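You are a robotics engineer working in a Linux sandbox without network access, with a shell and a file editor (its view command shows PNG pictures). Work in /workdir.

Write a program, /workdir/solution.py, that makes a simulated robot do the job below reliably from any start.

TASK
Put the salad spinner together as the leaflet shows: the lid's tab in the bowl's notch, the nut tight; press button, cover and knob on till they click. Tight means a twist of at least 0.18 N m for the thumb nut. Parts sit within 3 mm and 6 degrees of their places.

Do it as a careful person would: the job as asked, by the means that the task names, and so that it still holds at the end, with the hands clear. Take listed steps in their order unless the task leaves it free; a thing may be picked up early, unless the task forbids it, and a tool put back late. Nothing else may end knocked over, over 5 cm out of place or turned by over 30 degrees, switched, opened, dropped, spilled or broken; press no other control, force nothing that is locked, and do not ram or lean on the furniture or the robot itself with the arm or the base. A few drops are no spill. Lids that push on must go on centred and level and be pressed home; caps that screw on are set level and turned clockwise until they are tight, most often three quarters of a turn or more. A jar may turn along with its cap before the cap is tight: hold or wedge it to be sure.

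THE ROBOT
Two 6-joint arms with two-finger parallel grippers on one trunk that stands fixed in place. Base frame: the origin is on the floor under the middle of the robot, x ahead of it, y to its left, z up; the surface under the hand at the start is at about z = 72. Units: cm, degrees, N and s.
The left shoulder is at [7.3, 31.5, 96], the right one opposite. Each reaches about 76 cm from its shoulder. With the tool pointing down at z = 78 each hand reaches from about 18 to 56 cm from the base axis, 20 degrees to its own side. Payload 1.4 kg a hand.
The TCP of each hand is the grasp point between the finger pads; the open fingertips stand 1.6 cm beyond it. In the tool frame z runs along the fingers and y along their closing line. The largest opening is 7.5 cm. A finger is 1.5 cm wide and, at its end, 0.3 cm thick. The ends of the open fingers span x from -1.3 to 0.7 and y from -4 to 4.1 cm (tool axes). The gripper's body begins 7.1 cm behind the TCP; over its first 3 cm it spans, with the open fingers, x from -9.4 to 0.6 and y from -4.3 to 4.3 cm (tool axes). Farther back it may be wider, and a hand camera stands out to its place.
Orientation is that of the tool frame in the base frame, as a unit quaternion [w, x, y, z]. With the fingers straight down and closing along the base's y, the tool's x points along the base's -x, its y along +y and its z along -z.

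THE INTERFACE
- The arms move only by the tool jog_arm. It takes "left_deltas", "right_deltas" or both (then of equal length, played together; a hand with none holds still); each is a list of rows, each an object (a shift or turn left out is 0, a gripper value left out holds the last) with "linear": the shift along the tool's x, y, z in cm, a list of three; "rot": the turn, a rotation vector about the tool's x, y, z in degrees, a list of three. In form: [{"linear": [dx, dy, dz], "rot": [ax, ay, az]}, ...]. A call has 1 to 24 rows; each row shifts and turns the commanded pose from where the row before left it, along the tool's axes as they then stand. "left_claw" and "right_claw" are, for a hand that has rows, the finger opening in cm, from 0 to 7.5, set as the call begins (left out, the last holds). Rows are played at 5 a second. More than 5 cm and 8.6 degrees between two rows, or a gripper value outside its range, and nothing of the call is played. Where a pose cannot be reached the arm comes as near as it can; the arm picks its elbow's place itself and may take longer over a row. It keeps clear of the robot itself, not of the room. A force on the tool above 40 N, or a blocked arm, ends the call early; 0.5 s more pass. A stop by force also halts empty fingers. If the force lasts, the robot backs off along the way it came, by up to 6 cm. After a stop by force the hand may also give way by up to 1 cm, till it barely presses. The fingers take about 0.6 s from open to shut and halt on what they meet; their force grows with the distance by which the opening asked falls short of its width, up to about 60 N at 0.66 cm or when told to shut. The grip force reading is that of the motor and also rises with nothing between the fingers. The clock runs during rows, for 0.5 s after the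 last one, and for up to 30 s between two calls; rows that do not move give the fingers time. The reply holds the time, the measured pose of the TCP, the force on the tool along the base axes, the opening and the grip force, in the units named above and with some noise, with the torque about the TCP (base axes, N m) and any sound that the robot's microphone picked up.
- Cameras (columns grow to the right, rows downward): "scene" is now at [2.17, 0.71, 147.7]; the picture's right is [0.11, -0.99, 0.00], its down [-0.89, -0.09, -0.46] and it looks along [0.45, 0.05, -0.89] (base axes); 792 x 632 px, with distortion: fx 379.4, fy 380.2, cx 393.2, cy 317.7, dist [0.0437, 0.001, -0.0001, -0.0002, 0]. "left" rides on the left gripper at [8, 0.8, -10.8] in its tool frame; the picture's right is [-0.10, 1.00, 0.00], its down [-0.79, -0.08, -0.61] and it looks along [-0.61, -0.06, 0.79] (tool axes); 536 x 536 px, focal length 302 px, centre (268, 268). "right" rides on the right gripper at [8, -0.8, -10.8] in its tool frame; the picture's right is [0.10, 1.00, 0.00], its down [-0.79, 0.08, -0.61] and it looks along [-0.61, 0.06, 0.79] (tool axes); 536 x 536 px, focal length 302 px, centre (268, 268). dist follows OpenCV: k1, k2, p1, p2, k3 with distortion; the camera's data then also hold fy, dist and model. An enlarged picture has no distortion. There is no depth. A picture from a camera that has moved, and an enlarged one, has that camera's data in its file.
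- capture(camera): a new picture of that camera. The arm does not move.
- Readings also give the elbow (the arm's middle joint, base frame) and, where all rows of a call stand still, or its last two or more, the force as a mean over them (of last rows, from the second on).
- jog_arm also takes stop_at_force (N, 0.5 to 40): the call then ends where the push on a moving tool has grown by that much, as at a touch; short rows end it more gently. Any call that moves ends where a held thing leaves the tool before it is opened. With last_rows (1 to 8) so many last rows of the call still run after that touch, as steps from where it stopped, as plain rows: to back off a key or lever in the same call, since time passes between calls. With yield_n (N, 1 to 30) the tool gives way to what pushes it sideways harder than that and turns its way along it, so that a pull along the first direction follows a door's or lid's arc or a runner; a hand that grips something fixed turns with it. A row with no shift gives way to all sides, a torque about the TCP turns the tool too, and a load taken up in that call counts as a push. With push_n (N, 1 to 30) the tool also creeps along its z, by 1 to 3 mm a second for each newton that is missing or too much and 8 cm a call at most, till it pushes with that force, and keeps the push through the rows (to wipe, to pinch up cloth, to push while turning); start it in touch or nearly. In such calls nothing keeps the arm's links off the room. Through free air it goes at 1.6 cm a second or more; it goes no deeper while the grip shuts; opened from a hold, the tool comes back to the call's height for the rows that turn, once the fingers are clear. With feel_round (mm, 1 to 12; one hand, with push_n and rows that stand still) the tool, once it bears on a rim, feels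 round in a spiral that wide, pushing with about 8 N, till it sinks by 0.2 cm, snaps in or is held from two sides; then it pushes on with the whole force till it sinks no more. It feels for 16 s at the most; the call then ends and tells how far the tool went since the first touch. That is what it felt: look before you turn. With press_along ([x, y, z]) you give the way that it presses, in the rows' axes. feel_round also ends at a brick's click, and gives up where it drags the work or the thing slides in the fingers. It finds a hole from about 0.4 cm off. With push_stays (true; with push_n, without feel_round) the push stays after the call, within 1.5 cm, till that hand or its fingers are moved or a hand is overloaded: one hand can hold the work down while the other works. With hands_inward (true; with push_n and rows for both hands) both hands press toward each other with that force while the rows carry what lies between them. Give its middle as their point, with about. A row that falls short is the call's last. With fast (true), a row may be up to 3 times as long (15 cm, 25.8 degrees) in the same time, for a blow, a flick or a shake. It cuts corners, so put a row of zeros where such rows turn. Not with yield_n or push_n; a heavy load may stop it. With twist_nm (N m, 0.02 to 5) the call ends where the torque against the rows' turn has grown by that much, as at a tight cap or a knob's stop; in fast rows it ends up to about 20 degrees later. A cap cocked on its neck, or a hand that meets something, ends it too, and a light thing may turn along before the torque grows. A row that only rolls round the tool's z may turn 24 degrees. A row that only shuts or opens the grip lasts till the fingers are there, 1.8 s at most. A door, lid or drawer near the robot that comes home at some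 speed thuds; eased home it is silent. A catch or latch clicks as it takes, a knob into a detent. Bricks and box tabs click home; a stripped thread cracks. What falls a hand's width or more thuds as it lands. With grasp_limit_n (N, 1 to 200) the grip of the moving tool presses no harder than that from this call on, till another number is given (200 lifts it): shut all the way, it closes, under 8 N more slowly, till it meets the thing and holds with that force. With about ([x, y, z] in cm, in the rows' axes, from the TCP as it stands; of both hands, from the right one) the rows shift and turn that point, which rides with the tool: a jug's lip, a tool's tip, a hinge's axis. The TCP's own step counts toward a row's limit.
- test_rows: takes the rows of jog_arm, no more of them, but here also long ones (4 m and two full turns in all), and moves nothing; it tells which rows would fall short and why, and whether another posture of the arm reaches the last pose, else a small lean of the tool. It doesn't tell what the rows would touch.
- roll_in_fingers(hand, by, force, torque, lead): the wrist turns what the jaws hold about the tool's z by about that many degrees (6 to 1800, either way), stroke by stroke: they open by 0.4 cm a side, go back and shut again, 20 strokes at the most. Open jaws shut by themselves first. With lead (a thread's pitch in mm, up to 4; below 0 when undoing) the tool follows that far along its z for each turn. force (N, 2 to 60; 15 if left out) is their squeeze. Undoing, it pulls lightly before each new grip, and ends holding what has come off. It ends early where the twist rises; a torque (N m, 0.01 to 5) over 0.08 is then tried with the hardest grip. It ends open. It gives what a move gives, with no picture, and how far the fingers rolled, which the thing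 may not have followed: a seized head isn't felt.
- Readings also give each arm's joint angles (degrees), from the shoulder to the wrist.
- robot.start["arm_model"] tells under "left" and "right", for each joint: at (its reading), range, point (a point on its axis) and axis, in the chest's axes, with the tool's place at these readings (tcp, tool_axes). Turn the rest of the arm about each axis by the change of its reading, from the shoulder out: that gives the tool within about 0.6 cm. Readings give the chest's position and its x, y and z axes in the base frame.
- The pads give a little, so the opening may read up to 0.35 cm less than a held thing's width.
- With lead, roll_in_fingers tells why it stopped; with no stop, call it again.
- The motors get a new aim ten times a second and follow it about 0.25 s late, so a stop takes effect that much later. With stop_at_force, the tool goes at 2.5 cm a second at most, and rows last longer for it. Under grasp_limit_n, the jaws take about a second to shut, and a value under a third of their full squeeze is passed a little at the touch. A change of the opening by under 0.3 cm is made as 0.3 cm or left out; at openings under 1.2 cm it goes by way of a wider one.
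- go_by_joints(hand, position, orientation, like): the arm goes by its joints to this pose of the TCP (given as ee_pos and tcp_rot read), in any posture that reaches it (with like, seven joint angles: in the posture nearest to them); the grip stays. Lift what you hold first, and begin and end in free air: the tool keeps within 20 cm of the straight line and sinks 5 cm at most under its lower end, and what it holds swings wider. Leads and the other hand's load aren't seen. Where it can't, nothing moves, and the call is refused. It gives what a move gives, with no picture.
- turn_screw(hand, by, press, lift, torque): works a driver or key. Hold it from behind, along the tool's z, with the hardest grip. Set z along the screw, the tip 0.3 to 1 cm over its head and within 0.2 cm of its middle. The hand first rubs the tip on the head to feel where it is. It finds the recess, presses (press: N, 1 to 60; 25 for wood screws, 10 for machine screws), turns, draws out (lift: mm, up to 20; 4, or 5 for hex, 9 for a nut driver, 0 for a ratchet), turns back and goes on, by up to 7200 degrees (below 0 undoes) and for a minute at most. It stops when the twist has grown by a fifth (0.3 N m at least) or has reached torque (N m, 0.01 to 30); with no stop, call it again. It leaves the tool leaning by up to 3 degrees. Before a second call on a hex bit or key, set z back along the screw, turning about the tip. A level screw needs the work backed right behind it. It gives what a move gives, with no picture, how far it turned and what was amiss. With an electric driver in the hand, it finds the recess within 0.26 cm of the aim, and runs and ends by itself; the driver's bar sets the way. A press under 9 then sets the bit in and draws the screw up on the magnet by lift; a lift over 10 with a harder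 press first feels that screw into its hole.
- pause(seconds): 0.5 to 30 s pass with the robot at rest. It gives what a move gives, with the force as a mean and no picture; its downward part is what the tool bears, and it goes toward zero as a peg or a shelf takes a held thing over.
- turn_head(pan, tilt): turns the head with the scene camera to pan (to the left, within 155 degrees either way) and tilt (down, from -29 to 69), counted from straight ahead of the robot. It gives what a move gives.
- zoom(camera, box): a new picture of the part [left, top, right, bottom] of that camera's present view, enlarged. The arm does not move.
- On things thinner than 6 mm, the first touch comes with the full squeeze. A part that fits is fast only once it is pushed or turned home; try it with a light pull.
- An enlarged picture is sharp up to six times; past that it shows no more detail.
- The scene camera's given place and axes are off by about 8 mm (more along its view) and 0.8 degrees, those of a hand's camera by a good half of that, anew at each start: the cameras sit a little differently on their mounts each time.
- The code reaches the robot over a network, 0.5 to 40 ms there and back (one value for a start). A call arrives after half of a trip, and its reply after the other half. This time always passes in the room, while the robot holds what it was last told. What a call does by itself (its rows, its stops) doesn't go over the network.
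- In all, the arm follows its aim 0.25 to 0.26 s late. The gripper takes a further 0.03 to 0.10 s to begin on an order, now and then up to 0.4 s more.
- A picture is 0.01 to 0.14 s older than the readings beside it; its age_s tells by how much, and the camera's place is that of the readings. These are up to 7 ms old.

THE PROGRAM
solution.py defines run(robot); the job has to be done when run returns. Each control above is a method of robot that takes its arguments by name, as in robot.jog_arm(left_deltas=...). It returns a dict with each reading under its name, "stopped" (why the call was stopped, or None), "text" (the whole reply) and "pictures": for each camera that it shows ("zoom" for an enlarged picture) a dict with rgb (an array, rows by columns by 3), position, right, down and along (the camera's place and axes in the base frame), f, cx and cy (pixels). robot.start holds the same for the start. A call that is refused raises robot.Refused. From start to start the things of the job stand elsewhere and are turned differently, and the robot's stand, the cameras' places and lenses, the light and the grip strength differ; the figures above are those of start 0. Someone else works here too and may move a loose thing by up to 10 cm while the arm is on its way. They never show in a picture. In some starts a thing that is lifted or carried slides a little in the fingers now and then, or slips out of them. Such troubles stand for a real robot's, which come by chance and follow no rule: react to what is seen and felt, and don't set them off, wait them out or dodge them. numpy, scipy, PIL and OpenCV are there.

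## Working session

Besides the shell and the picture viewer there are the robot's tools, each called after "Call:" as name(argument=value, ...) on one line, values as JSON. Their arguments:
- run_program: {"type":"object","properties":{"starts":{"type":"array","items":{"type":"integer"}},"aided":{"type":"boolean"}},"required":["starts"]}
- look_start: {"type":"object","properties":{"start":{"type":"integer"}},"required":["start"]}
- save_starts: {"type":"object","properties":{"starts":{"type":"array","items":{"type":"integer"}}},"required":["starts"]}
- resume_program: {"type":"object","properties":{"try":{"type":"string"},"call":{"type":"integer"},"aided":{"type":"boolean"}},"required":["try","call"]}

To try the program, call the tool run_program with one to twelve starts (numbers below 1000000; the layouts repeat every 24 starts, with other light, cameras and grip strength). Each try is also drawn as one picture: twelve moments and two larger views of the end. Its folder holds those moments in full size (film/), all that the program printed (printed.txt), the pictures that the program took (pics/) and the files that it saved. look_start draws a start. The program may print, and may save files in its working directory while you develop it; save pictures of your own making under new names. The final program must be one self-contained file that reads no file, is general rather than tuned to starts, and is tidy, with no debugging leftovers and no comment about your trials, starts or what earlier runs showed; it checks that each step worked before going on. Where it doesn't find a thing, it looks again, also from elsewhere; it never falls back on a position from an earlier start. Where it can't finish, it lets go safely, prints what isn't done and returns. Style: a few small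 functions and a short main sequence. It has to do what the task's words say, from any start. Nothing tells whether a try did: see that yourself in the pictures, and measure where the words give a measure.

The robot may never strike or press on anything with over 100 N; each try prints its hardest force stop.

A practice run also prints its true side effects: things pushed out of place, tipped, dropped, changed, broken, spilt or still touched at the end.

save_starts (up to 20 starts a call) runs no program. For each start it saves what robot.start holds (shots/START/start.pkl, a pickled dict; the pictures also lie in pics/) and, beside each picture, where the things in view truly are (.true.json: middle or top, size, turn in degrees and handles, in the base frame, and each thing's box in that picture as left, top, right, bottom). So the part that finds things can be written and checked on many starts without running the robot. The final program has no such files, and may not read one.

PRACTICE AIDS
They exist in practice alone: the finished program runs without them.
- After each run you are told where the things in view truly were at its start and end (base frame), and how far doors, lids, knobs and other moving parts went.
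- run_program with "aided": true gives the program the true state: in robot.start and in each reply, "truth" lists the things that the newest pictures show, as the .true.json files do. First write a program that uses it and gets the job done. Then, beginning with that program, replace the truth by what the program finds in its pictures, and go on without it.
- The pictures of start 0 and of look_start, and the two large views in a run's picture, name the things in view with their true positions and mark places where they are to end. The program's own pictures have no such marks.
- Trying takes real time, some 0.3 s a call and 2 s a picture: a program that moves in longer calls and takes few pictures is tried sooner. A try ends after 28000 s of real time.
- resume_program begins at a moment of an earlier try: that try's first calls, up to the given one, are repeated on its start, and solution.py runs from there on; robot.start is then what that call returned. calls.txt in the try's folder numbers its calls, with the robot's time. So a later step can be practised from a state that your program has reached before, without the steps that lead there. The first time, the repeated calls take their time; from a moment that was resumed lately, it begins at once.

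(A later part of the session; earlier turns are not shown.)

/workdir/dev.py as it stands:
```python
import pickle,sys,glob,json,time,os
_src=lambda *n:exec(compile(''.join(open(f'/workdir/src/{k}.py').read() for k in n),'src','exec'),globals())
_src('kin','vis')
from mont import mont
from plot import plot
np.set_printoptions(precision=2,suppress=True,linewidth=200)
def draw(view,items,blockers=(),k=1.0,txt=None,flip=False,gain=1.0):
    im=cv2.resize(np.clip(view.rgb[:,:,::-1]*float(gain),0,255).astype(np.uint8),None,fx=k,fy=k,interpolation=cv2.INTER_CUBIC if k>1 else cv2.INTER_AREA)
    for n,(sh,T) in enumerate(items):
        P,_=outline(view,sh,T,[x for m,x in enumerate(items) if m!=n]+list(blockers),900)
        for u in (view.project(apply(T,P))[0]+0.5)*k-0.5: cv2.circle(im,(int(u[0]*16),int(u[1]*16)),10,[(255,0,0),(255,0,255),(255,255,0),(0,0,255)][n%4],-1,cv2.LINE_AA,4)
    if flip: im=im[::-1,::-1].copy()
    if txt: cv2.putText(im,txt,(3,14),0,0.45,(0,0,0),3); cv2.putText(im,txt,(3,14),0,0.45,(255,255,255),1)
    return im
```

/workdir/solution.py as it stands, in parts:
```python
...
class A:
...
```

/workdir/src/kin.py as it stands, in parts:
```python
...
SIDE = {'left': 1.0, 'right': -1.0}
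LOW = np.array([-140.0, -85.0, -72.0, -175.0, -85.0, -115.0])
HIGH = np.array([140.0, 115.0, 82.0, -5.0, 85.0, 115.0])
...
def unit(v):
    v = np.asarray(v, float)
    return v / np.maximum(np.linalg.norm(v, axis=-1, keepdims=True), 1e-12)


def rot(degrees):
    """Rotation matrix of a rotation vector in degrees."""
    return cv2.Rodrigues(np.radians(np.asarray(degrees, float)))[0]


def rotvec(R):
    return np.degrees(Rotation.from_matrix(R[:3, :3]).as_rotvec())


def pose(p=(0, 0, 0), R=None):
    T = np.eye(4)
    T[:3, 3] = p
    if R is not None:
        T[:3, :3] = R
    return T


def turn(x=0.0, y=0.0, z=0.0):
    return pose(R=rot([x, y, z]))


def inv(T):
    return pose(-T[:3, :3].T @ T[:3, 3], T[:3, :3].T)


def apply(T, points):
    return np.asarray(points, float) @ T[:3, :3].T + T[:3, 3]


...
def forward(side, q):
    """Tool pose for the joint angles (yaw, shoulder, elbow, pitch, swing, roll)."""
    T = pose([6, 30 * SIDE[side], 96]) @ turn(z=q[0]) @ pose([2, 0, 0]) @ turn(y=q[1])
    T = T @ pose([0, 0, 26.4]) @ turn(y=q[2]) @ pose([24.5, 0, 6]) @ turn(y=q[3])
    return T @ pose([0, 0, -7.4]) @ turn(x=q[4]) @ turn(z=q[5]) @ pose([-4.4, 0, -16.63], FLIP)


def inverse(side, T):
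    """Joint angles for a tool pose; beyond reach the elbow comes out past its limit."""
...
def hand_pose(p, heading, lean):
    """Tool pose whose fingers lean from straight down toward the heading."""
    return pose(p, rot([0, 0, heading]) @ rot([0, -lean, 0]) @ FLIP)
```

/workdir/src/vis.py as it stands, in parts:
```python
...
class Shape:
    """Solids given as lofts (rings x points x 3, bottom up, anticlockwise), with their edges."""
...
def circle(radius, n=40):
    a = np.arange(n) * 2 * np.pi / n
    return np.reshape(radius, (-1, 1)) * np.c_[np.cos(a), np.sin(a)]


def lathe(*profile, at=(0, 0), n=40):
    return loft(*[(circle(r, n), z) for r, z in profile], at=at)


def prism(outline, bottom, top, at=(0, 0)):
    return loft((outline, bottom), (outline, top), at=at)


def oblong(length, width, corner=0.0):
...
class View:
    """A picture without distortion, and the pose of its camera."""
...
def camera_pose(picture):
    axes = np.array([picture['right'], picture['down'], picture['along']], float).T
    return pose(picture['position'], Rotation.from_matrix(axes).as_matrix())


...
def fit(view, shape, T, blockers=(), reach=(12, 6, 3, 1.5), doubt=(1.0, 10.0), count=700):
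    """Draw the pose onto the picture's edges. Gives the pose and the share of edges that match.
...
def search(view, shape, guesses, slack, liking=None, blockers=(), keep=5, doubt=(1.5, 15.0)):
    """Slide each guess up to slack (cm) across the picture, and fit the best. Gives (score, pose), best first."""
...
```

View /workdir/v/a.png

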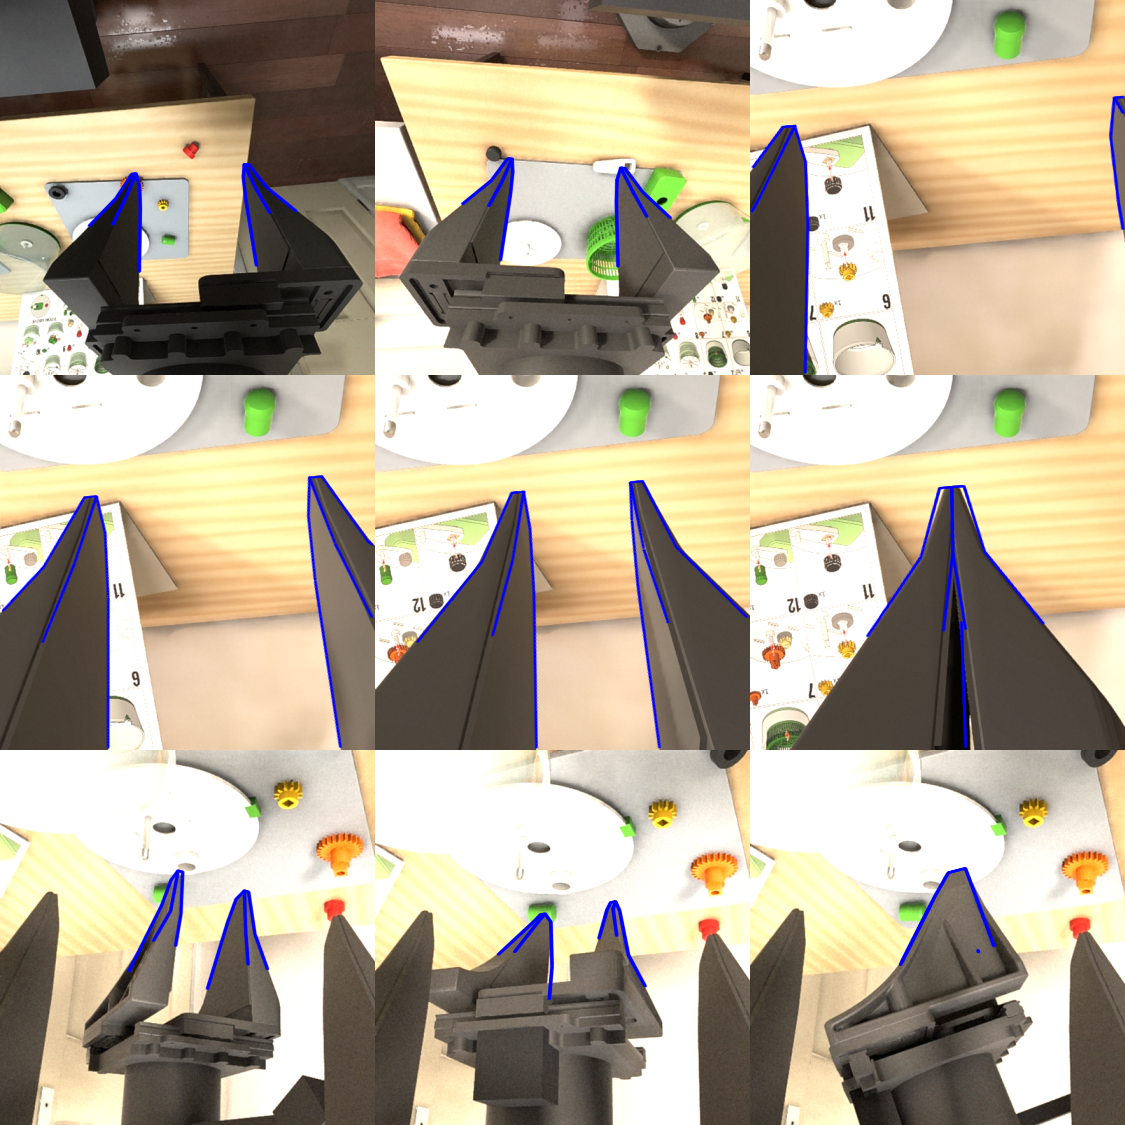

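```bash
cd /workdir
cat > src/models.py <<'EOF'


# ---------------------------------------------------------------- the parts, in cm

def fingers(opening, margin=0.0):
    """Both fingers in the tool frame, up to where the hand camera sees them."""
    one = np.array([[[-4.5, 0.18, -3.0], [0.82, 0.18, -3.5], [0.82, 1.43, -3.5], [-4.5, 1.06, -3.0]],
                    [[-1.59, 0.0, 0.3], [0.79, 0.0, -1.45], [0.79, 0.61, -1.45], [-1.59, 0.35, 0.3]],
                    [[-0.48, 0.0, 1.43], [0.57, 0.0, 1.44], [0.57, 0.27, 1.44], [-0.48, 0.27, 1.43]]])
    one = one + [0, opening / 2, 0] + margin * np.array([[-1, -1, 1], [1, -1, 1], [1, 1, 1], [-1, 1, 1]])
    if margin:
        one = np.concatenate([one[:1] + [[-4, 0, -4], [0, 0, -3.5], [0, 1.6, -3.5], [-4, 1.6, -4]], one])
    shape = Shape(one, one[:, ::-1] * [1, -1, 1])
    root = (shape.ends[:, :, 2] < -2.9).all(1)
    shape.normals[root], shape.sharp[root] = 0, False
    return shape


def crank_outline():
    arc = circle(0.7, 24)
    half = np.concatenate([[5.9, 0.27] + arc[:7], [[1.4, 1.4]], [-0.7, 0.7] + arc[6:13]])
    return np.concatenate([half, half[::-1] * [1, -1]])


AXLE, BOSS, PIN = (3.456, 0), (-6.0, 0), (5.5, 0)
LID = Shape(lathe((9.7, -0.4), (9.7, 0), n=72), lathe((1.22, -0.2), (1.22, 0)),
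            lathe((0.9, 0), (0.9, 0.85), at=AXLE), lathe((0.38, 0.85), (0.38, 5.38), (0.29, 5.48), at=AXLE, n=24),
            lathe((1.5, 0), (1.5, 1.4), at=BOSS), lathe((1.2, 1.2), (1.2, 1.4), at=BOSS),
            *[prism(oblong(2.36, 0.2), 0, 0.32, at=(x, y)) for x in (-0.4, 4.23) for y in (-3.11, 3.11)],
            prism(oblong(2.0, 1.15), -0.8, 0, at=(0, -9.5)))
EOF
cat > src/arm.py <<'EOF'


# ---------------------------------------------------------------- moving the arms

def twist(A, B, point=(0, 0, 0)):
    """Shift of a tool point and turn, in base axes, that take pose A to pose B."""
    return np.r_[apply(B, point) - apply(A, point), rotvec(B[:3, :3] @ A[:3, :3].T)]


def jacobian(side, q, point):
    T = forward(side, q)
    return np.array([twist(T, forward(side, q + 0.1 * e), point) * 10 for e in np.eye(6)]).T


class Arm:
    """One arm. Friction leaves each joint behind its aim, so the aims lead by the lag last seen."""
    JERK = np.array([0.25, 0.12, 0.3, 0.12, 0.08, 0.15])
    SUBSETS = [np.array([(k >> j) & 1 for j in range(6)], bool) for k in range(1, 64)]

    def __init__(self, robot, side):
        self.robot, self.side = robot, side
        self.rising = np.array([0.5, 0.7, 0.6, 1.1, 0.7, 0.7])
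        self.falling = -self.rising
        k = SIDE[side]
        axes = [[-0.0975 * k, 0.9952, 0], [-0.7871, -0.0772 * k, -0.612], [-0.609, -0.0596 * k, 0.7909]]
        self.mount = camera_pose(dict(zip(('right', 'down', 'along'), axes), position=[7.98, 0.785 * k, -10.8]))
        self.lens = self.mount
        self.read(robot.start)
        self.aim = self.pose

    def read(self, reply):
        self.reply = reply
        w, x, y, z = reply[self.side + '_tcp_rot']
        self.pose = pose(reply[self.side + '_ee_pos'], Rotation.from_quat([x, y, z, w]).as_matrix())
        self.q = inverse(self.side, self.pose)
        self.opening = reply[self.side + '_grip_width']
        return reply

    def jump(self, T):
        x, y, z, w = Rotation.from_matrix(T[:3, :3]).as_quat()
        self.read(self.robot.go_by_joints(hand=self.side, position=T[:3, 3].tolist(), orientation=[w, x, y, z]))
        self.aim = T

    def play(self, aims, claw=None, **options):
        """Send joint aims as rows; gives why the arm was stopped, if it was."""
        rows = []
        for q in aims:
            T = forward(self.side, q)
            step = inv(self.aim) @ T
            n = int(max(np.linalg.norm(step[:3, 3]) / 4.5, np.linalg.norm(rotvec(step)) / 8)) + 1
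            for _ in range(n):
                rows.append({'linear': (rot(-rotvec(step) * _ / n) @ step[:3, 3] / n).tolist(), 'rot': (rotvec(step) / n).tolist()})
            self.aim = T
        if claw is not None:
            options[self.side + '_claw'] = float(np.clip(claw, 0, 7.5))
        for first in range(0, len(rows), 24):
            reply = self.read(self.robot.jog_arm(**{self.side + '_deltas': rows[first:first + 24]}, **options))
            if reply['stopped']:
                self.aim = self.pose
                return reply['stopped']
        return None

    def lead(self, motion):
        """The lag to expect in joints that move by this much; a joint at rest is aimed at mid-play."""
        return (self.rising + self.falling) / 2 + np.clip(motion / 0.03, -1, 1) * (self.rising - self.falling) / 2

    def step(self, motion):
        """Move the joints by a little, and learn their lag from how far they went."""
        before, aim = self.q, self.q + motion + self.lead(motion)
        self.play([aim, aim])
        short = np.clip(before + motion - self.q, -0.5, 0.5)
        stuck = np.abs(self.q - before) < 0.08
        change = np.where(stuck, short + 0.08 * np.sign(motion), 0.5 * short)
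        self.rising += change * (motion > 0)
        self.falling += change * (motion < 0)

    def settle(self, target, tolerance, point=(0, 0, 0), tries=8):
        """Bring a tool point within the tolerance (base axes) of the target, by the steadiest joints."""
        tolerance = np.asarray(tolerance, float)
        for n in range(tries):
            error = twist(self.pose, target, point) / tolerance
            if np.abs(error).max() < 1:
                break
            J = jacobian(self.side, self.q, point) / tolerance[:, None]
            options = []
            for use in self.SUBSETS:
                motion = np.zeros(6)
                motion[use] = np.linalg.solve(J[:, use].T @ J[:, use] + 0.02 * np.eye(use.sum()), J[:, use].T @ error)
                options.append((np.sum((J @ motion - error) ** 2) + np.sum((J * self.JERK * use) ** 2), motion))
            motion = min(options, key=lambda option: option[0])[1]
            motion = np.clip(self.q + motion, LOW - 2, HIGH + 2) - self.q
            q0 = self.q
            self.step(motion)
            LOG.append(dict(q0=q0, motion=motion, q=self.q, aim=inverse(self.side, self.aim), err=twist(self.pose, target, point)))
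        return n

    def go(self, *targets, pace=3.0, **options):
        """Through the poses in turn, by joint steps of about the pace in cm."""
        q, aims = self.q, []
        for T in targets:
            goal = np.clip(inverse(self.side, T), LOW, HIGH)
            way = twist(forward(self.side, q), forward(self.side, goal))
            n = int(max(np.linalg.norm(way[:3]), np.linalg.norm(way[3:]) / 2.2) / pace) + 2
            shares = (1 - np.cos(np.arange(1, n + 1) * np.pi / n)) / 4 + np.arange(1, n + 1) / n / 2
            aims += [q + (goal - q) * share + self.lead(goal - q) for share in shares]
            q = goal
        return self.play(aims + aims[-1:], **options)

    def grip(self, opening, rows=5, **options):
        return self.play([self.q + self.lead(np.zeros(6))] * rows, claw=opening, **options)

    def look(self, points=None, margin=0.0):
        """A view from the hand camera: all of it, or enlarged on the points."""
        if points is None:
            picture = self.robot.capture(camera=self.side)['pictures'][self.side]
        else:
            box = box_around(apply(inv(self.pose @ self.lens), points), margin, 302, (268, 268), (536, 536))
            picture = self.robot.zoom(camera=self.side, box=box)['pictures']['zoom']
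        return View(picture, self.pose @ self.lens)


def box_around(points, margin, f, centre, size):
    """The picture box that holds these points (camera frame) with a margin in cm."""
    depth = np.maximum(points[:, 2:], 3)
    uv, pad = points[:, :2] / depth * f + centre, margin * f / depth
    low, high = np.clip((uv - pad).min(0), 0, size), np.clip((uv + pad).max(0), 0, size)
    half = np.array(size) * np.clip(((high - low) / size).max(), 1 / 6, 1) / 2
    middle = np.clip((low + high) / 2, half, size - half)
    return [int(round(v)) for v in np.r_[middle - half, middle + half]]
EOF
cat > src/exp4.py <<'EOF'
import pickle
LOG=[]
def run(robot):
    np.set_printoptions(precision=2,suppress=True,linewidth=200)
    arms={s:Arm(robot,s) for s in SIDE}
    for s,a in arms.items(): a.jump(forward(s,[50*SIDE[s],0,0,-10,0,0]))
    r=robot.capture(camera='scene'); t={t['name']:t for t in r['truth']}['spinner lid']
    true=pose(t['centre'])@turn(z=t['yaw'])@pose([0,0.2,-2.25])
    a=arms['left']; rng=np.random.default_rng(0); out=[]
    for k in range(10):
        G=hand_pose(true[:3,3]+[rng.uniform(-2,2),rng.uniform(-2,2),9],rng.uniform(-35,15),rng.uniform(25,38)); rel=inv(true)@G
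        a.go(pose([-8,5,5])@G,G); print('go',twist(a.pose,G),'lag',inverse('left',a.aim)-a.q)
        v=a.look(); s,L=search(v,LID,[pose(unit(true[:3,3]-v.eye)*d)@true for d in(-1.5,0,1.5)],3,blockers=[(fingers(7.5,0.6),a.pose)])[0]
        print('  bias',twist(a.pose,true@inv(L)@a.pose),'s %.2f'%s)
        for it in range(5):
            n=a.settle(L@rel,[0.02,0.02,0.12,1.5,1.5,1.5],(0,0,2)) if it else a.settle(L@rel,[0.15,0.15,0.2,0.7,0.7,0.7],(0,0,2))
            e0=twist(a.pose,L@rel,(0,0,2))
            v=a.look(apply(L,LID.points)); L,s=fit(v,LID,L,[(fingers(7.5,0.6),a.pose)],reach=(8,4,2,1.5)); e=twist(a.pose,L@rel,(0,0,2))
            print('  ',it,n,'read',e0[:3]*10,'seen',e[:3]*10,e[3:],'%.2f'%s)
        for j in range(2):
            P=inv(L)@a.pose; q0=a.q; a.step(np.array([0,0.4,0,0,0,0])); pred=apply(inv(L)@forward('left',q0+[0,a.q[1]-q0[1],0,0,0,0]),(0,0,2))
            v=a.look(apply(L,LID.points)); L,s=fit(v,LID,L,[(fingers(7.5,0.6),a.pose)],reach=(8,4,2,1.5))
            print('   shoulder',a.q-q0,'off arc mm',(apply(inv(L)@a.pose,(0,0,2))-pred)*10)
        print('  ',a.rising,a.falling)
    pickle.dump(LOG,open('log.pkl','wb'))
EOF
cat src/kin.py src/vis.py src/models.py src/arm.py src/exp4.py > solution.py
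```

```text
(no output)
```

Call:
run_program(starts=[5], aided=true)

```text
start 5: the program ran to its end; ended at 299 s after 369 calls; force stops 0; side effects: none; picture: runs/009_start5/film.png
truly, at the start (base frame, cm): spinner basket middle [57.0, -18.0, 76.5], turned -90.0 degrees; drive plate middle [55.4, -42.8, 75.2], turned 14.0 degrees; spinner lid middle [56.8, 25.5, 76.0], turned -90.0 degrees; bearing bush middle [37.0, 25.0, 73.2], turned -50.0 degrees; small gear middle [40.2, 46.6, 73.3], turned -159.0 degrees; large gear middle [36.5, 36.7, 74.3], turned -46.0 degrees; crank arm middle [37.0, -44.4, 73.9], turned 75.0 degrees; brake button middle [57.5, 48.5, 73.2], turned 22.0 degrees; gear cover middle [37.4, 2.7, 73.6], turned -53.0 degrees; thumb nut middle [41.2, -30.9, 73.5], turned -124.0 degrees; crank knob middle [57.8, 43.4, 74.0], turned 15.0 degrees; right drying board middle [52.5, -28.0, 72.4], turned -90.0 degrees; left drying board middle [52.5, 30.5, 72.4], turned -90.0 degrees; spinner bowl middle [55.0, 3.0, 76.9], turned -90.0 degrees
truly, at the end (base frame, cm): spinner basket middle [57.0, -18.0, 76.5], turned -90.0 degrees; drive plate middle [55.4, -42.8, 75.2], turned 14.0 degrees; spinner lid middle [56.4, 25.5, 76.0], turned -91.0 degrees; bearing bush middle [37.0, 25.0, 73.2], turned -50.0 degrees; small gear middle [40.2, 46.6, 73.3], turned -159.0 degrees; large gear middle [36.5, 36.7, 74.3], turned -46.0 degrees; crank arm middle [37.0, -44.4, 73.9], turned 75.0 degrees; brake button middle [57.5, 48.5, 73.2], turned 22.0 degrees; gear cover middle [37.4, 2.7, 73.6], turned -53.0 degrees; thumb nut middle [41.2, -30.9, 73.5], turned -124.0 degrees; crank knob middle [57.8, 43.4, 74.0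], turned 15.0 degrees; left drying board middle [52.5, 30.5, 72.4], turned -90.0 degrees; spinner bowl middle [55.0, 3.0, 76.9], turned -90.0 degrees; salad spinner leaflet middle [84.0, 6.3, 85.3], turned -86.0 degrees
arc mm [0.28 0.3  0.34]
   shoulder [ 0.04  0.08  0.01  0.03 -0.01  0.1 ] off arc mm [0.04 0.09 0.18]
   [0.5  1.67 0.85 1.32 0.69 0.79] [-0.44 -2.4  -0.6  -1.05 -0.76 -0.86]
go [ 0.53  0.2   0.74  0.09 -1.57 -0.08] lag [-0.22  0.96 -0.62  0.48  0.74  0.41]
  bias [-0.65  0.65  0.34  1.41  1.82 -2.06] s 0.82
   0 1 read [ 0.65 -0.79  0.02] seen [ 1.63 -1.73  1.17] [ 0.04 -0.68 -0.06] 0.81
   1 3 read [-0.03  0.19  0.18] seen [-0.16  0.8   0.43] [ 0.99 -0.24 -0.5 ] 0.82
   2 1 read [-0.11 -0.09  0.46] seen [-0.21  0.02  0.37] [ 0.47 -0.19  0.36] 0.81
   3 6 read [-0.11  0.14  0.27] seen [-0.22  0.71  0.28] [ 0.67 -0.21  0.42] 0.81
   4 4 read [-0.12 -0.15  0.18] seen [-0.26  0.44  0.18] [ 0.52 -0.19  0.69] 0.81
   shoulder [ 0.03  1.08  0.05 -0.06  0.11 -0.06] off arc mm [0.34 0.61 0.96]
   shoulder [ 0.08  0.44  0.14 -0.23 -0.18 -0.03] off arc mm [ 0.12  0.05 -0.26]
   [0.5  1.4  0.85 1.11 0.69 0.67] [-0.44 -2.4  -0.6  -0.83 -0.73 -0.8 ]
go [ 0.49  0.12  0.41  0.07 -0.72 -0.05] lag [-0.29  1.51 -1.57 -0.67  0.69  0.44]
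  bias [-0.27  0.62  0.33  1.35  1.82 -0.72] s 0.83
   0 1 read [-0.15 -0.96 -1.5 ] seen [-0.4  -2.01 -1.75] [-0.03 -0.48  0.01] 0.78
   1 7 read [ 0.18  0.21 -1.33] seen [ 0.06  0.94 -0.5 ] [ 0.93 -0.67 -0.23] 0.78
   2 7 read [-0.4  -0.73 -1.34] seen [0.11 0.38 0.07] [ 0.54 -0.67  0.41] 0.79
   3 7 read [ 0.12 -0.05  0.88] seen [-0.25  0.05 -0.44] [ 0.29 -0.56  0.81] 0.79
   4 2 read [ 0.09 -0.05  0.68] seen [-0.28 -0.29 -0.4 ] [ 0.1  -0.53  1.16] 0.79
   shoulder [-0.02  0.59 -0.25  0.24  0.04  0.12] off arc mm [0.22 0.44 1.03]
   shoulder [ 0.03  0.64  0.08  0.01 -0.15 -0.12] off arc mm [ 0.2   0.05 -0.44]
   [0.5  1.33 0.85 1.11 0.69 0.78] [-0.44 -2.32 -0.6  -0.94 -0.81 -0.71]
go [ 0.34  0.19  0.44  0.42 -0.87  0.15] lag [-0.36  1.04 -0.85  0.81  1.15  0.62]
  bias [-0.43  0.45  0.35  1.31  2.12 -0.65] s 0.80
   0 7 read [ 0.48 -0.62 -1.06] seen [1.1  0.58 0.38] [ 0.35 -1.15  0.05] 0.79
   1 7 read [ 0.4   0.44 -0.98] seen [ 0.62 -0.75 -1.25] [ 0.03 -0.9  -0.29] 0.80
   2 7 read [ 0.11 -0.83 -1.57] seen [ 0.49  0.31 -1.17] [ 0.92 -0.73 -2.23] 0.80
   3 7 read [-0.26 -0.2   0.41] seen [-0.63  0.08 -0.29] [ 0.24 -0.65 -0.23] 0.80
   4 7 read [-1.3   0.22 -3.22] seen [-0.95 -0.13 -2.03] [-0.17 -0.54  0.99] 0.79
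   shoulder [-0.09  0.39  0.34 -0.34  0.1   0.08] off arc mm [0.09 0.29 0.63]
   shoulder [ 0.01  0.61  0.08 -0.09 -0.14 -0.08] off arc mm [ 0.21  0.15 -0.06]
   [0.5  1.53 0.85 0.96 1.1  0.53] [-0.44 -2.34 -0.6  -1.05 -0.59 -0.7 ]
```

```bash
cd /workdir; head -66 $(ls -d runs/* | tail -1)/printed.txt
```

```text
go [ 0.25  0.16 -0.25 -0.13 -0.35  0.15] lag [-0.27  1.1  -0.66  0.4   0.58  0.66]
  bias [-0.16  0.9   0.43  1.13  1.22 -2.13] s 0.79
   0 4 read [ 0.21 -1.05  0.79] seen [ 0.54 -0.    0.92] [-0.39 -0.6  -0.09] 0.80
   1 4 read [ 0.15 -0.14  0.51] seen [ 0.08 -0.05  1.06] [-0.66 -0.32  1.29] 0.80
   2 0 read [ 0.08 -0.05  1.06] seen [ 0.1  -0.06  1.08] [-0.66 -0.3   1.32] 0.79
   3 0 read [ 0.1  -0.06  1.08] seen [ 0.11 -0.07  1.08] [-0.66 -0.3   1.33] 0.79
   4 0 read [ 0.11 -0.07  1.08] seen [ 0.11 -0.08  1.09] [-0.66 -0.3   1.33] 0.79
   shoulder [ 0.06  0.57  0.24 -0.18 -0.14 -0.06] off arc mm [ 0.18  0.06 -0.28]
   shoulder [-0.01  0.03  0.03 -0.05  0.    0.01] off arc mm [-0.02  0.02  0.13]
   [0.5  1.83 0.85 1.02 0.7  0.66] [-0.42 -0.7  -0.6  -1.35 -0.83 -0.64]
go [ 0.41  0.13  0.87 -0.   -0.84  0.26] lag [-0.28  1.27 -1.44 -0.8   0.81  0.73]
  bias [-0.66  0.67  0.19  1.5   1.86 -2.02] s 0.83
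   0 5 read [ 0.2  -0.82  1.87] seen [ 0.61 -1.32  2.51] [ 0.5  -0.09  0.18] 0.82
   1 7 read [0.36 0.36 0.25] seen [0.57 0.4  1.94] [0.6  0.02 1.31] 0.80
   2 7 read [-0.88 -0.39 -3.26] seen [-0.72 -0.03 -3.25] [0.79 0.53 0.42] 0.80
   3 7 read [ 0.03 -0.   -0.81] seen [ 0.05  0.73 -2.01] [ 1.31  0.4  -0.24] 0.81
   4 7 read [ 0.03  0.04 -2.32] seen [-0.07 -0.31 -2.23] [0.58 0.48 0.73] 0.80
   shoulder [ 0.07  0.36  0.19 -0.19 -0.09 -0.17] off arc mm [0.14 0.35 0.76]
   shoulder [-0.01  0.48 -0.21  0.2  -0.01  0.01] off arc mm [0.18 0.26 0.49]
   [0.5  1.26 0.85 1.31 0.65 0.79] [-0.42 -2.11 -0.6  -1.22 -0.82 -0.84]
go [ 0.43  0.21  0.38  0.24 -1.1   0.2 ] lag [-0.26  0.99 -0.76  0.65  0.95  0.69]
  bias [-0.64  0.58  0.44  1.1   2.03 -2.1 ] s 0.84
   0 5 read [-0.12  0.73 -0.9 ] seen [ 0.59  0.29 -0.02] [-0.09 -0.48  0.1 ] 0.81
   1 6 read [ 0.01 -0.17 -0.41] seen [ 0.54  2.22 -0.16] [ 0.73 -0.45 -0.79] 0.79
   2 7 read [ 0.6   0.27 -0.39] seen [ 0.55 -1.84 -0.45] [-0.6  -0.42 -0.65] 0.80
   3 7 read [ 0.09  0.15 -0.86] seen [-0.28  0.83 -0.79] [ 0.11 -0.22 -0.15] 0.80
   4 2 read [-0.08 -0.16 -0.79] seen [-0.26 -0.22 -0.89] [-0.54 -0.26  1.12] 0.81
   shoulder [-0.09  0.49  0.01 -0.01  0.09  0.08] off arc mm [0.17 0.54 1.09]
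   shoulder [ 0.07  0.22 -0.05  0.06 -0.2  -0.14] off arc mm [0.09 0.12 0.17]
   [0.5  1.42 0.85 0.85 0.63 0.73] [-0.38 -2.07 -0.6  -0.77 -0.83 -0.76]
go [ 0.31  0.09  0.51  0.25 -0.79  0.01] lag [-0.35  1.07 -0.95  0.79  0.93  0.55]
  bias [-0.61  0.7   0.39  1.4   1.87 -2.14] s 0.84
   0 2 read [-0.25  1.48  0.81] seen [0.36 0.91 0.75] [ 0.2  -0.32 -0.11] 0.81
   1 7 read [-0.01 -0.37 -0.34] seen [0.55 1.53 0.99] [ 0.21 -0.37  0.4 ] 0.79
   2 7 read [ 0.34 -0.37 -1.27] seen [ 0.31 -1.31 -2.2 ] [-0.61 -0.02  0.2 ] 0.80
   3 7 read [-0.06  0.25  1.26] seen [-0.38  0.55  2.24] [-0.3   0.09  1.15] 0.80
   4 7 read [1.17 0.02 1.02] seen [2.11 1.56 2.36] [ 0.59 -0.45 -0.94] 0.81
   shoulder [ 0.01  0.13  0.27 -0.26 -0.03 -0.  ] off arc mm [-0.2   0.51  1.33]
   shoulder [-0.01  0.43 -0.04  0.09  0.06  0.12] off arc mm [ 0.13  0.12 -0.02]
   [0.5  1.51 0.85 0.73 0.91 0.76] [-0.35 -2.4  -0.6  -1.49 -0.97 -0.86]
go [ 0.02  0.1   0.41 -0.18  0.15 -0.02] lag [-0.17  1.32 -1.28  0.52  0.65  0.68]
  bias [-0.42  0.83  0.27  1.46  1.44 -1.97] s 0.84
   0 2 read [-1.31 -1.09 -1.83] seen [-1.07 -1.77 -0.81] [ 0.08 -0.05 -0.19] 0.82
   1 5 read [-0.2  -0.06  1.18] seen [-0.04  0.64  1.23] [ 0.9  -0.42 -0.42] 0.81
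   2 7 read [-0.46 -0.35  1.42] seen [-0.29  0.18  1.5 ] [ 0.51 -0.25  0.22] 0.81
   3 7 read [-0.12 -0.74  1.83] seen [-0.01 -0.6   1.61] [ 0.55 -0.4  -0.74] 0.81
   4 7 read [-0.01  0.12  1.59] seen [-0.28 -0.65  1.56] [ 0.13 -0.18  0.42] 0.81
   shoulder [-0.03  0.95  0.02  0.01 -0.01  0.01] off arc mm [0.42 0.44 0.79]
   shoulder [ 0.02  0.83 -0.11  0.13 -0.06 -0.04] off arc mm [0.28 0.47 0.85]
   [0.5  1.34 0.85 0.83 0.78 0.54] [-0.44 -2.4  -0.6  -1.39 -0.83 -0.82]
go [ 0.24  0.15  0.31  0.01 -0.17  0.09] lag [-0.23  1.35 -1.34 -0.83  0.74  0.42]
  bias [-0.68  0.73  0.23  1.74  1.94 -1.97] s 0.82
   0 4 read [ 0.94 -0.03 -0.89] seen [ 1.16 -0.89  0.14] [ 0.4  -0.04  0.18] 0.77
   1 4 read [ 0.12 -0.17  0.9 ] seen [-0.16  2.26  0.78] [0.93 0.22 1.39] 0.78
   2 7 read [-0.32  0.49  0.75] seen [-0.29 -1.04  0.76] [-0.22  0.29  1.6 ] 0.79
   3 2 read [-0.07 -0.02  0.47] seen [-0.11  0.26  0.78] [0.65 0.23 0.34] 0.78
   4 4 read [-0.08  0.18  0.7 ] seen [-0.04  1.16  0.66] [0.8  0.23 0.76] 0.79
   shoulder [ 0.    0.62  0.02 -0.13 -0.02 -0.23] off arc mm [0.06 0.68 1.57]
   shoulder [ 0.03  0.39  0.12 -0.14  0.01 -0.15] off arc mm [ 0.14 -0.09 -0.49]
   [0.5  1.39 0.85 1.32 0.66 0.82] [-0.44 -2.4  -0.6  -1.12 -0.76 -0.87]
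go [ 0.52  0.12  0.57  0.23 -1.18  0.08] lag [-0.34  1.15 -1.06  0.83  0.97  0.56]
  bias [-0.83  0.5   0.2   1.67  2.21 -1.89] s 0.81
   0 1 read [-0.71 -1.11 -0.94] seen [ 0.02 -0.53 -0.32] [0.14 0.42 0.09] 0.78
   1 2 read [-0.03  0.07 -0.84] seen [-0.13 -0.63  0.16] [-0.03  0.38  0.38] 0.79
   2 2 read [-0.12 -0.01  0.19] seen [-0.04  0.63  0.3 ] [0.22 0.35 0.75] 0.76
   3 2 read [ 0.14 -0.09  0.26] seen [ 0.07 -0.7   0.16] [-0.36  0.28  0.97] 0.76
```

```bash
cd /workdir && ls -la . src runs v | head -150
```

```text
.:
total 84
drwxr-xr-x  8 agent agent  4096 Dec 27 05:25 .
drwxr-xr-x 22 root  root   4096 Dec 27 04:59 ..
-rw-r--r--  1 agent agent  1681 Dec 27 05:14 an1.py
-rw-r--r--  1 agent agent  3028 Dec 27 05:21 calib.py
-rw-r--r--  1 agent agent  3596 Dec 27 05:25 calib_f.py
-rw-r--r--  1 agent agent   949 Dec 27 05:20 dev.py
-rw-r--r--  1 agent agent   611 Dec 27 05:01 mont.py
drwxr-xr-x  2 agent agent  4096 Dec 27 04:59 pics
-rw-r--r--  1 agent agent   946 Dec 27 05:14 plot.py
drwxr-xr-x 11 agent agent  4096 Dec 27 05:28 runs
drwxr-xr-x 34 agent agent  4096 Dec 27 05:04 shots
-rw-r--r--  1 agent agent 23610 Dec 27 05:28 solution.py
drwxr-xr-x  2 agent agent  4096 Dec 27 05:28 src
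drwxr-xr-x  3 agent agent  4096 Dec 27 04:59 start0
drwxr-xr-x  2 agent agent  4096 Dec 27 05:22 v

runs:
total 44
drwxr-xr-x 11 agent agent 4096 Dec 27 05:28 .
drwxr-xr-x  8 agent agent 4096 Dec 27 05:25 ..
drwxr-xr-x  4 agent agent 4096 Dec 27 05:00 001_start0
drwxr-xr-x  4 agent agent 4096 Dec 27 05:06 004_start1
drwxr-xr-x  4 agent agent 4096 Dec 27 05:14 005_start1
drwxr-xr-x  4 agent agent 4096 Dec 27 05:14 005_start2
drwxr-xr-x  4 agent agent 4096 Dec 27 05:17 006_start1
drwxr-xr-x  4 agent agent 4096 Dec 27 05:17 006_start19
drwxr-xr-x  4 agent agent 4096 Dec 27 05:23 007_start10
drwxr-xr-x  4 agent agent 4096 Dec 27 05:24 008_start10
drwxr-xr-x  4 agent agent 4096 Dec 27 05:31 009_start5

src:
total 60
drwxr-xr-x 2 agent agent  4096 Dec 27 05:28 .
drwxr-xr-x 8 agent agent  4096 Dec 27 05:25 ..
-rw-r--r-- 1 agent agent  6405 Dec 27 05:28 arm.py
-rw-r--r-- 1 agent agent   667 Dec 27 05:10 exp1.py
-rw-r--r-- 1 agent agent  2237 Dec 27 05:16 exp2.py
-rw-r--r-- 1 agent agent   782 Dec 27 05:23 exp3.py
-rw-r--r-- 1 agent agent  1741 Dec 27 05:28 exp4.py
-rw-r--r-- 1 agent agent  1175 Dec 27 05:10 exp_base.py
-rw-r--r-- 1 agent agent  2471 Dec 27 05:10 kin.py
-rw-r--r-- 1 agent agent  1603 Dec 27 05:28 models.py
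-rw-r--r-- 1 agent agent  3612 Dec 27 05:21 params.py
-rw-r--r-- 1 agent agent 11390 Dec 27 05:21 vis.py

v:
total 7640
drwxr-xr-x 2 agent agent    4096 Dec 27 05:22 .
drwxr-xr-x 8 agent agent    4096 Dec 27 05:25 ..
-rw-r--r-- 1 agent agent 1586223 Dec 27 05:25 a.png
-rw-r--r-- 1 agent agent 1890181 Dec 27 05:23 b.png
-rw-r--r-- 1 agent agent 2325578 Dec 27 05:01 c.png
-rw-r--r-- 1 agent agent   14748 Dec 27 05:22 calib.pkl
-rw-r--r-- 1 agent agent 1989626 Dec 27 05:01 d.png
```

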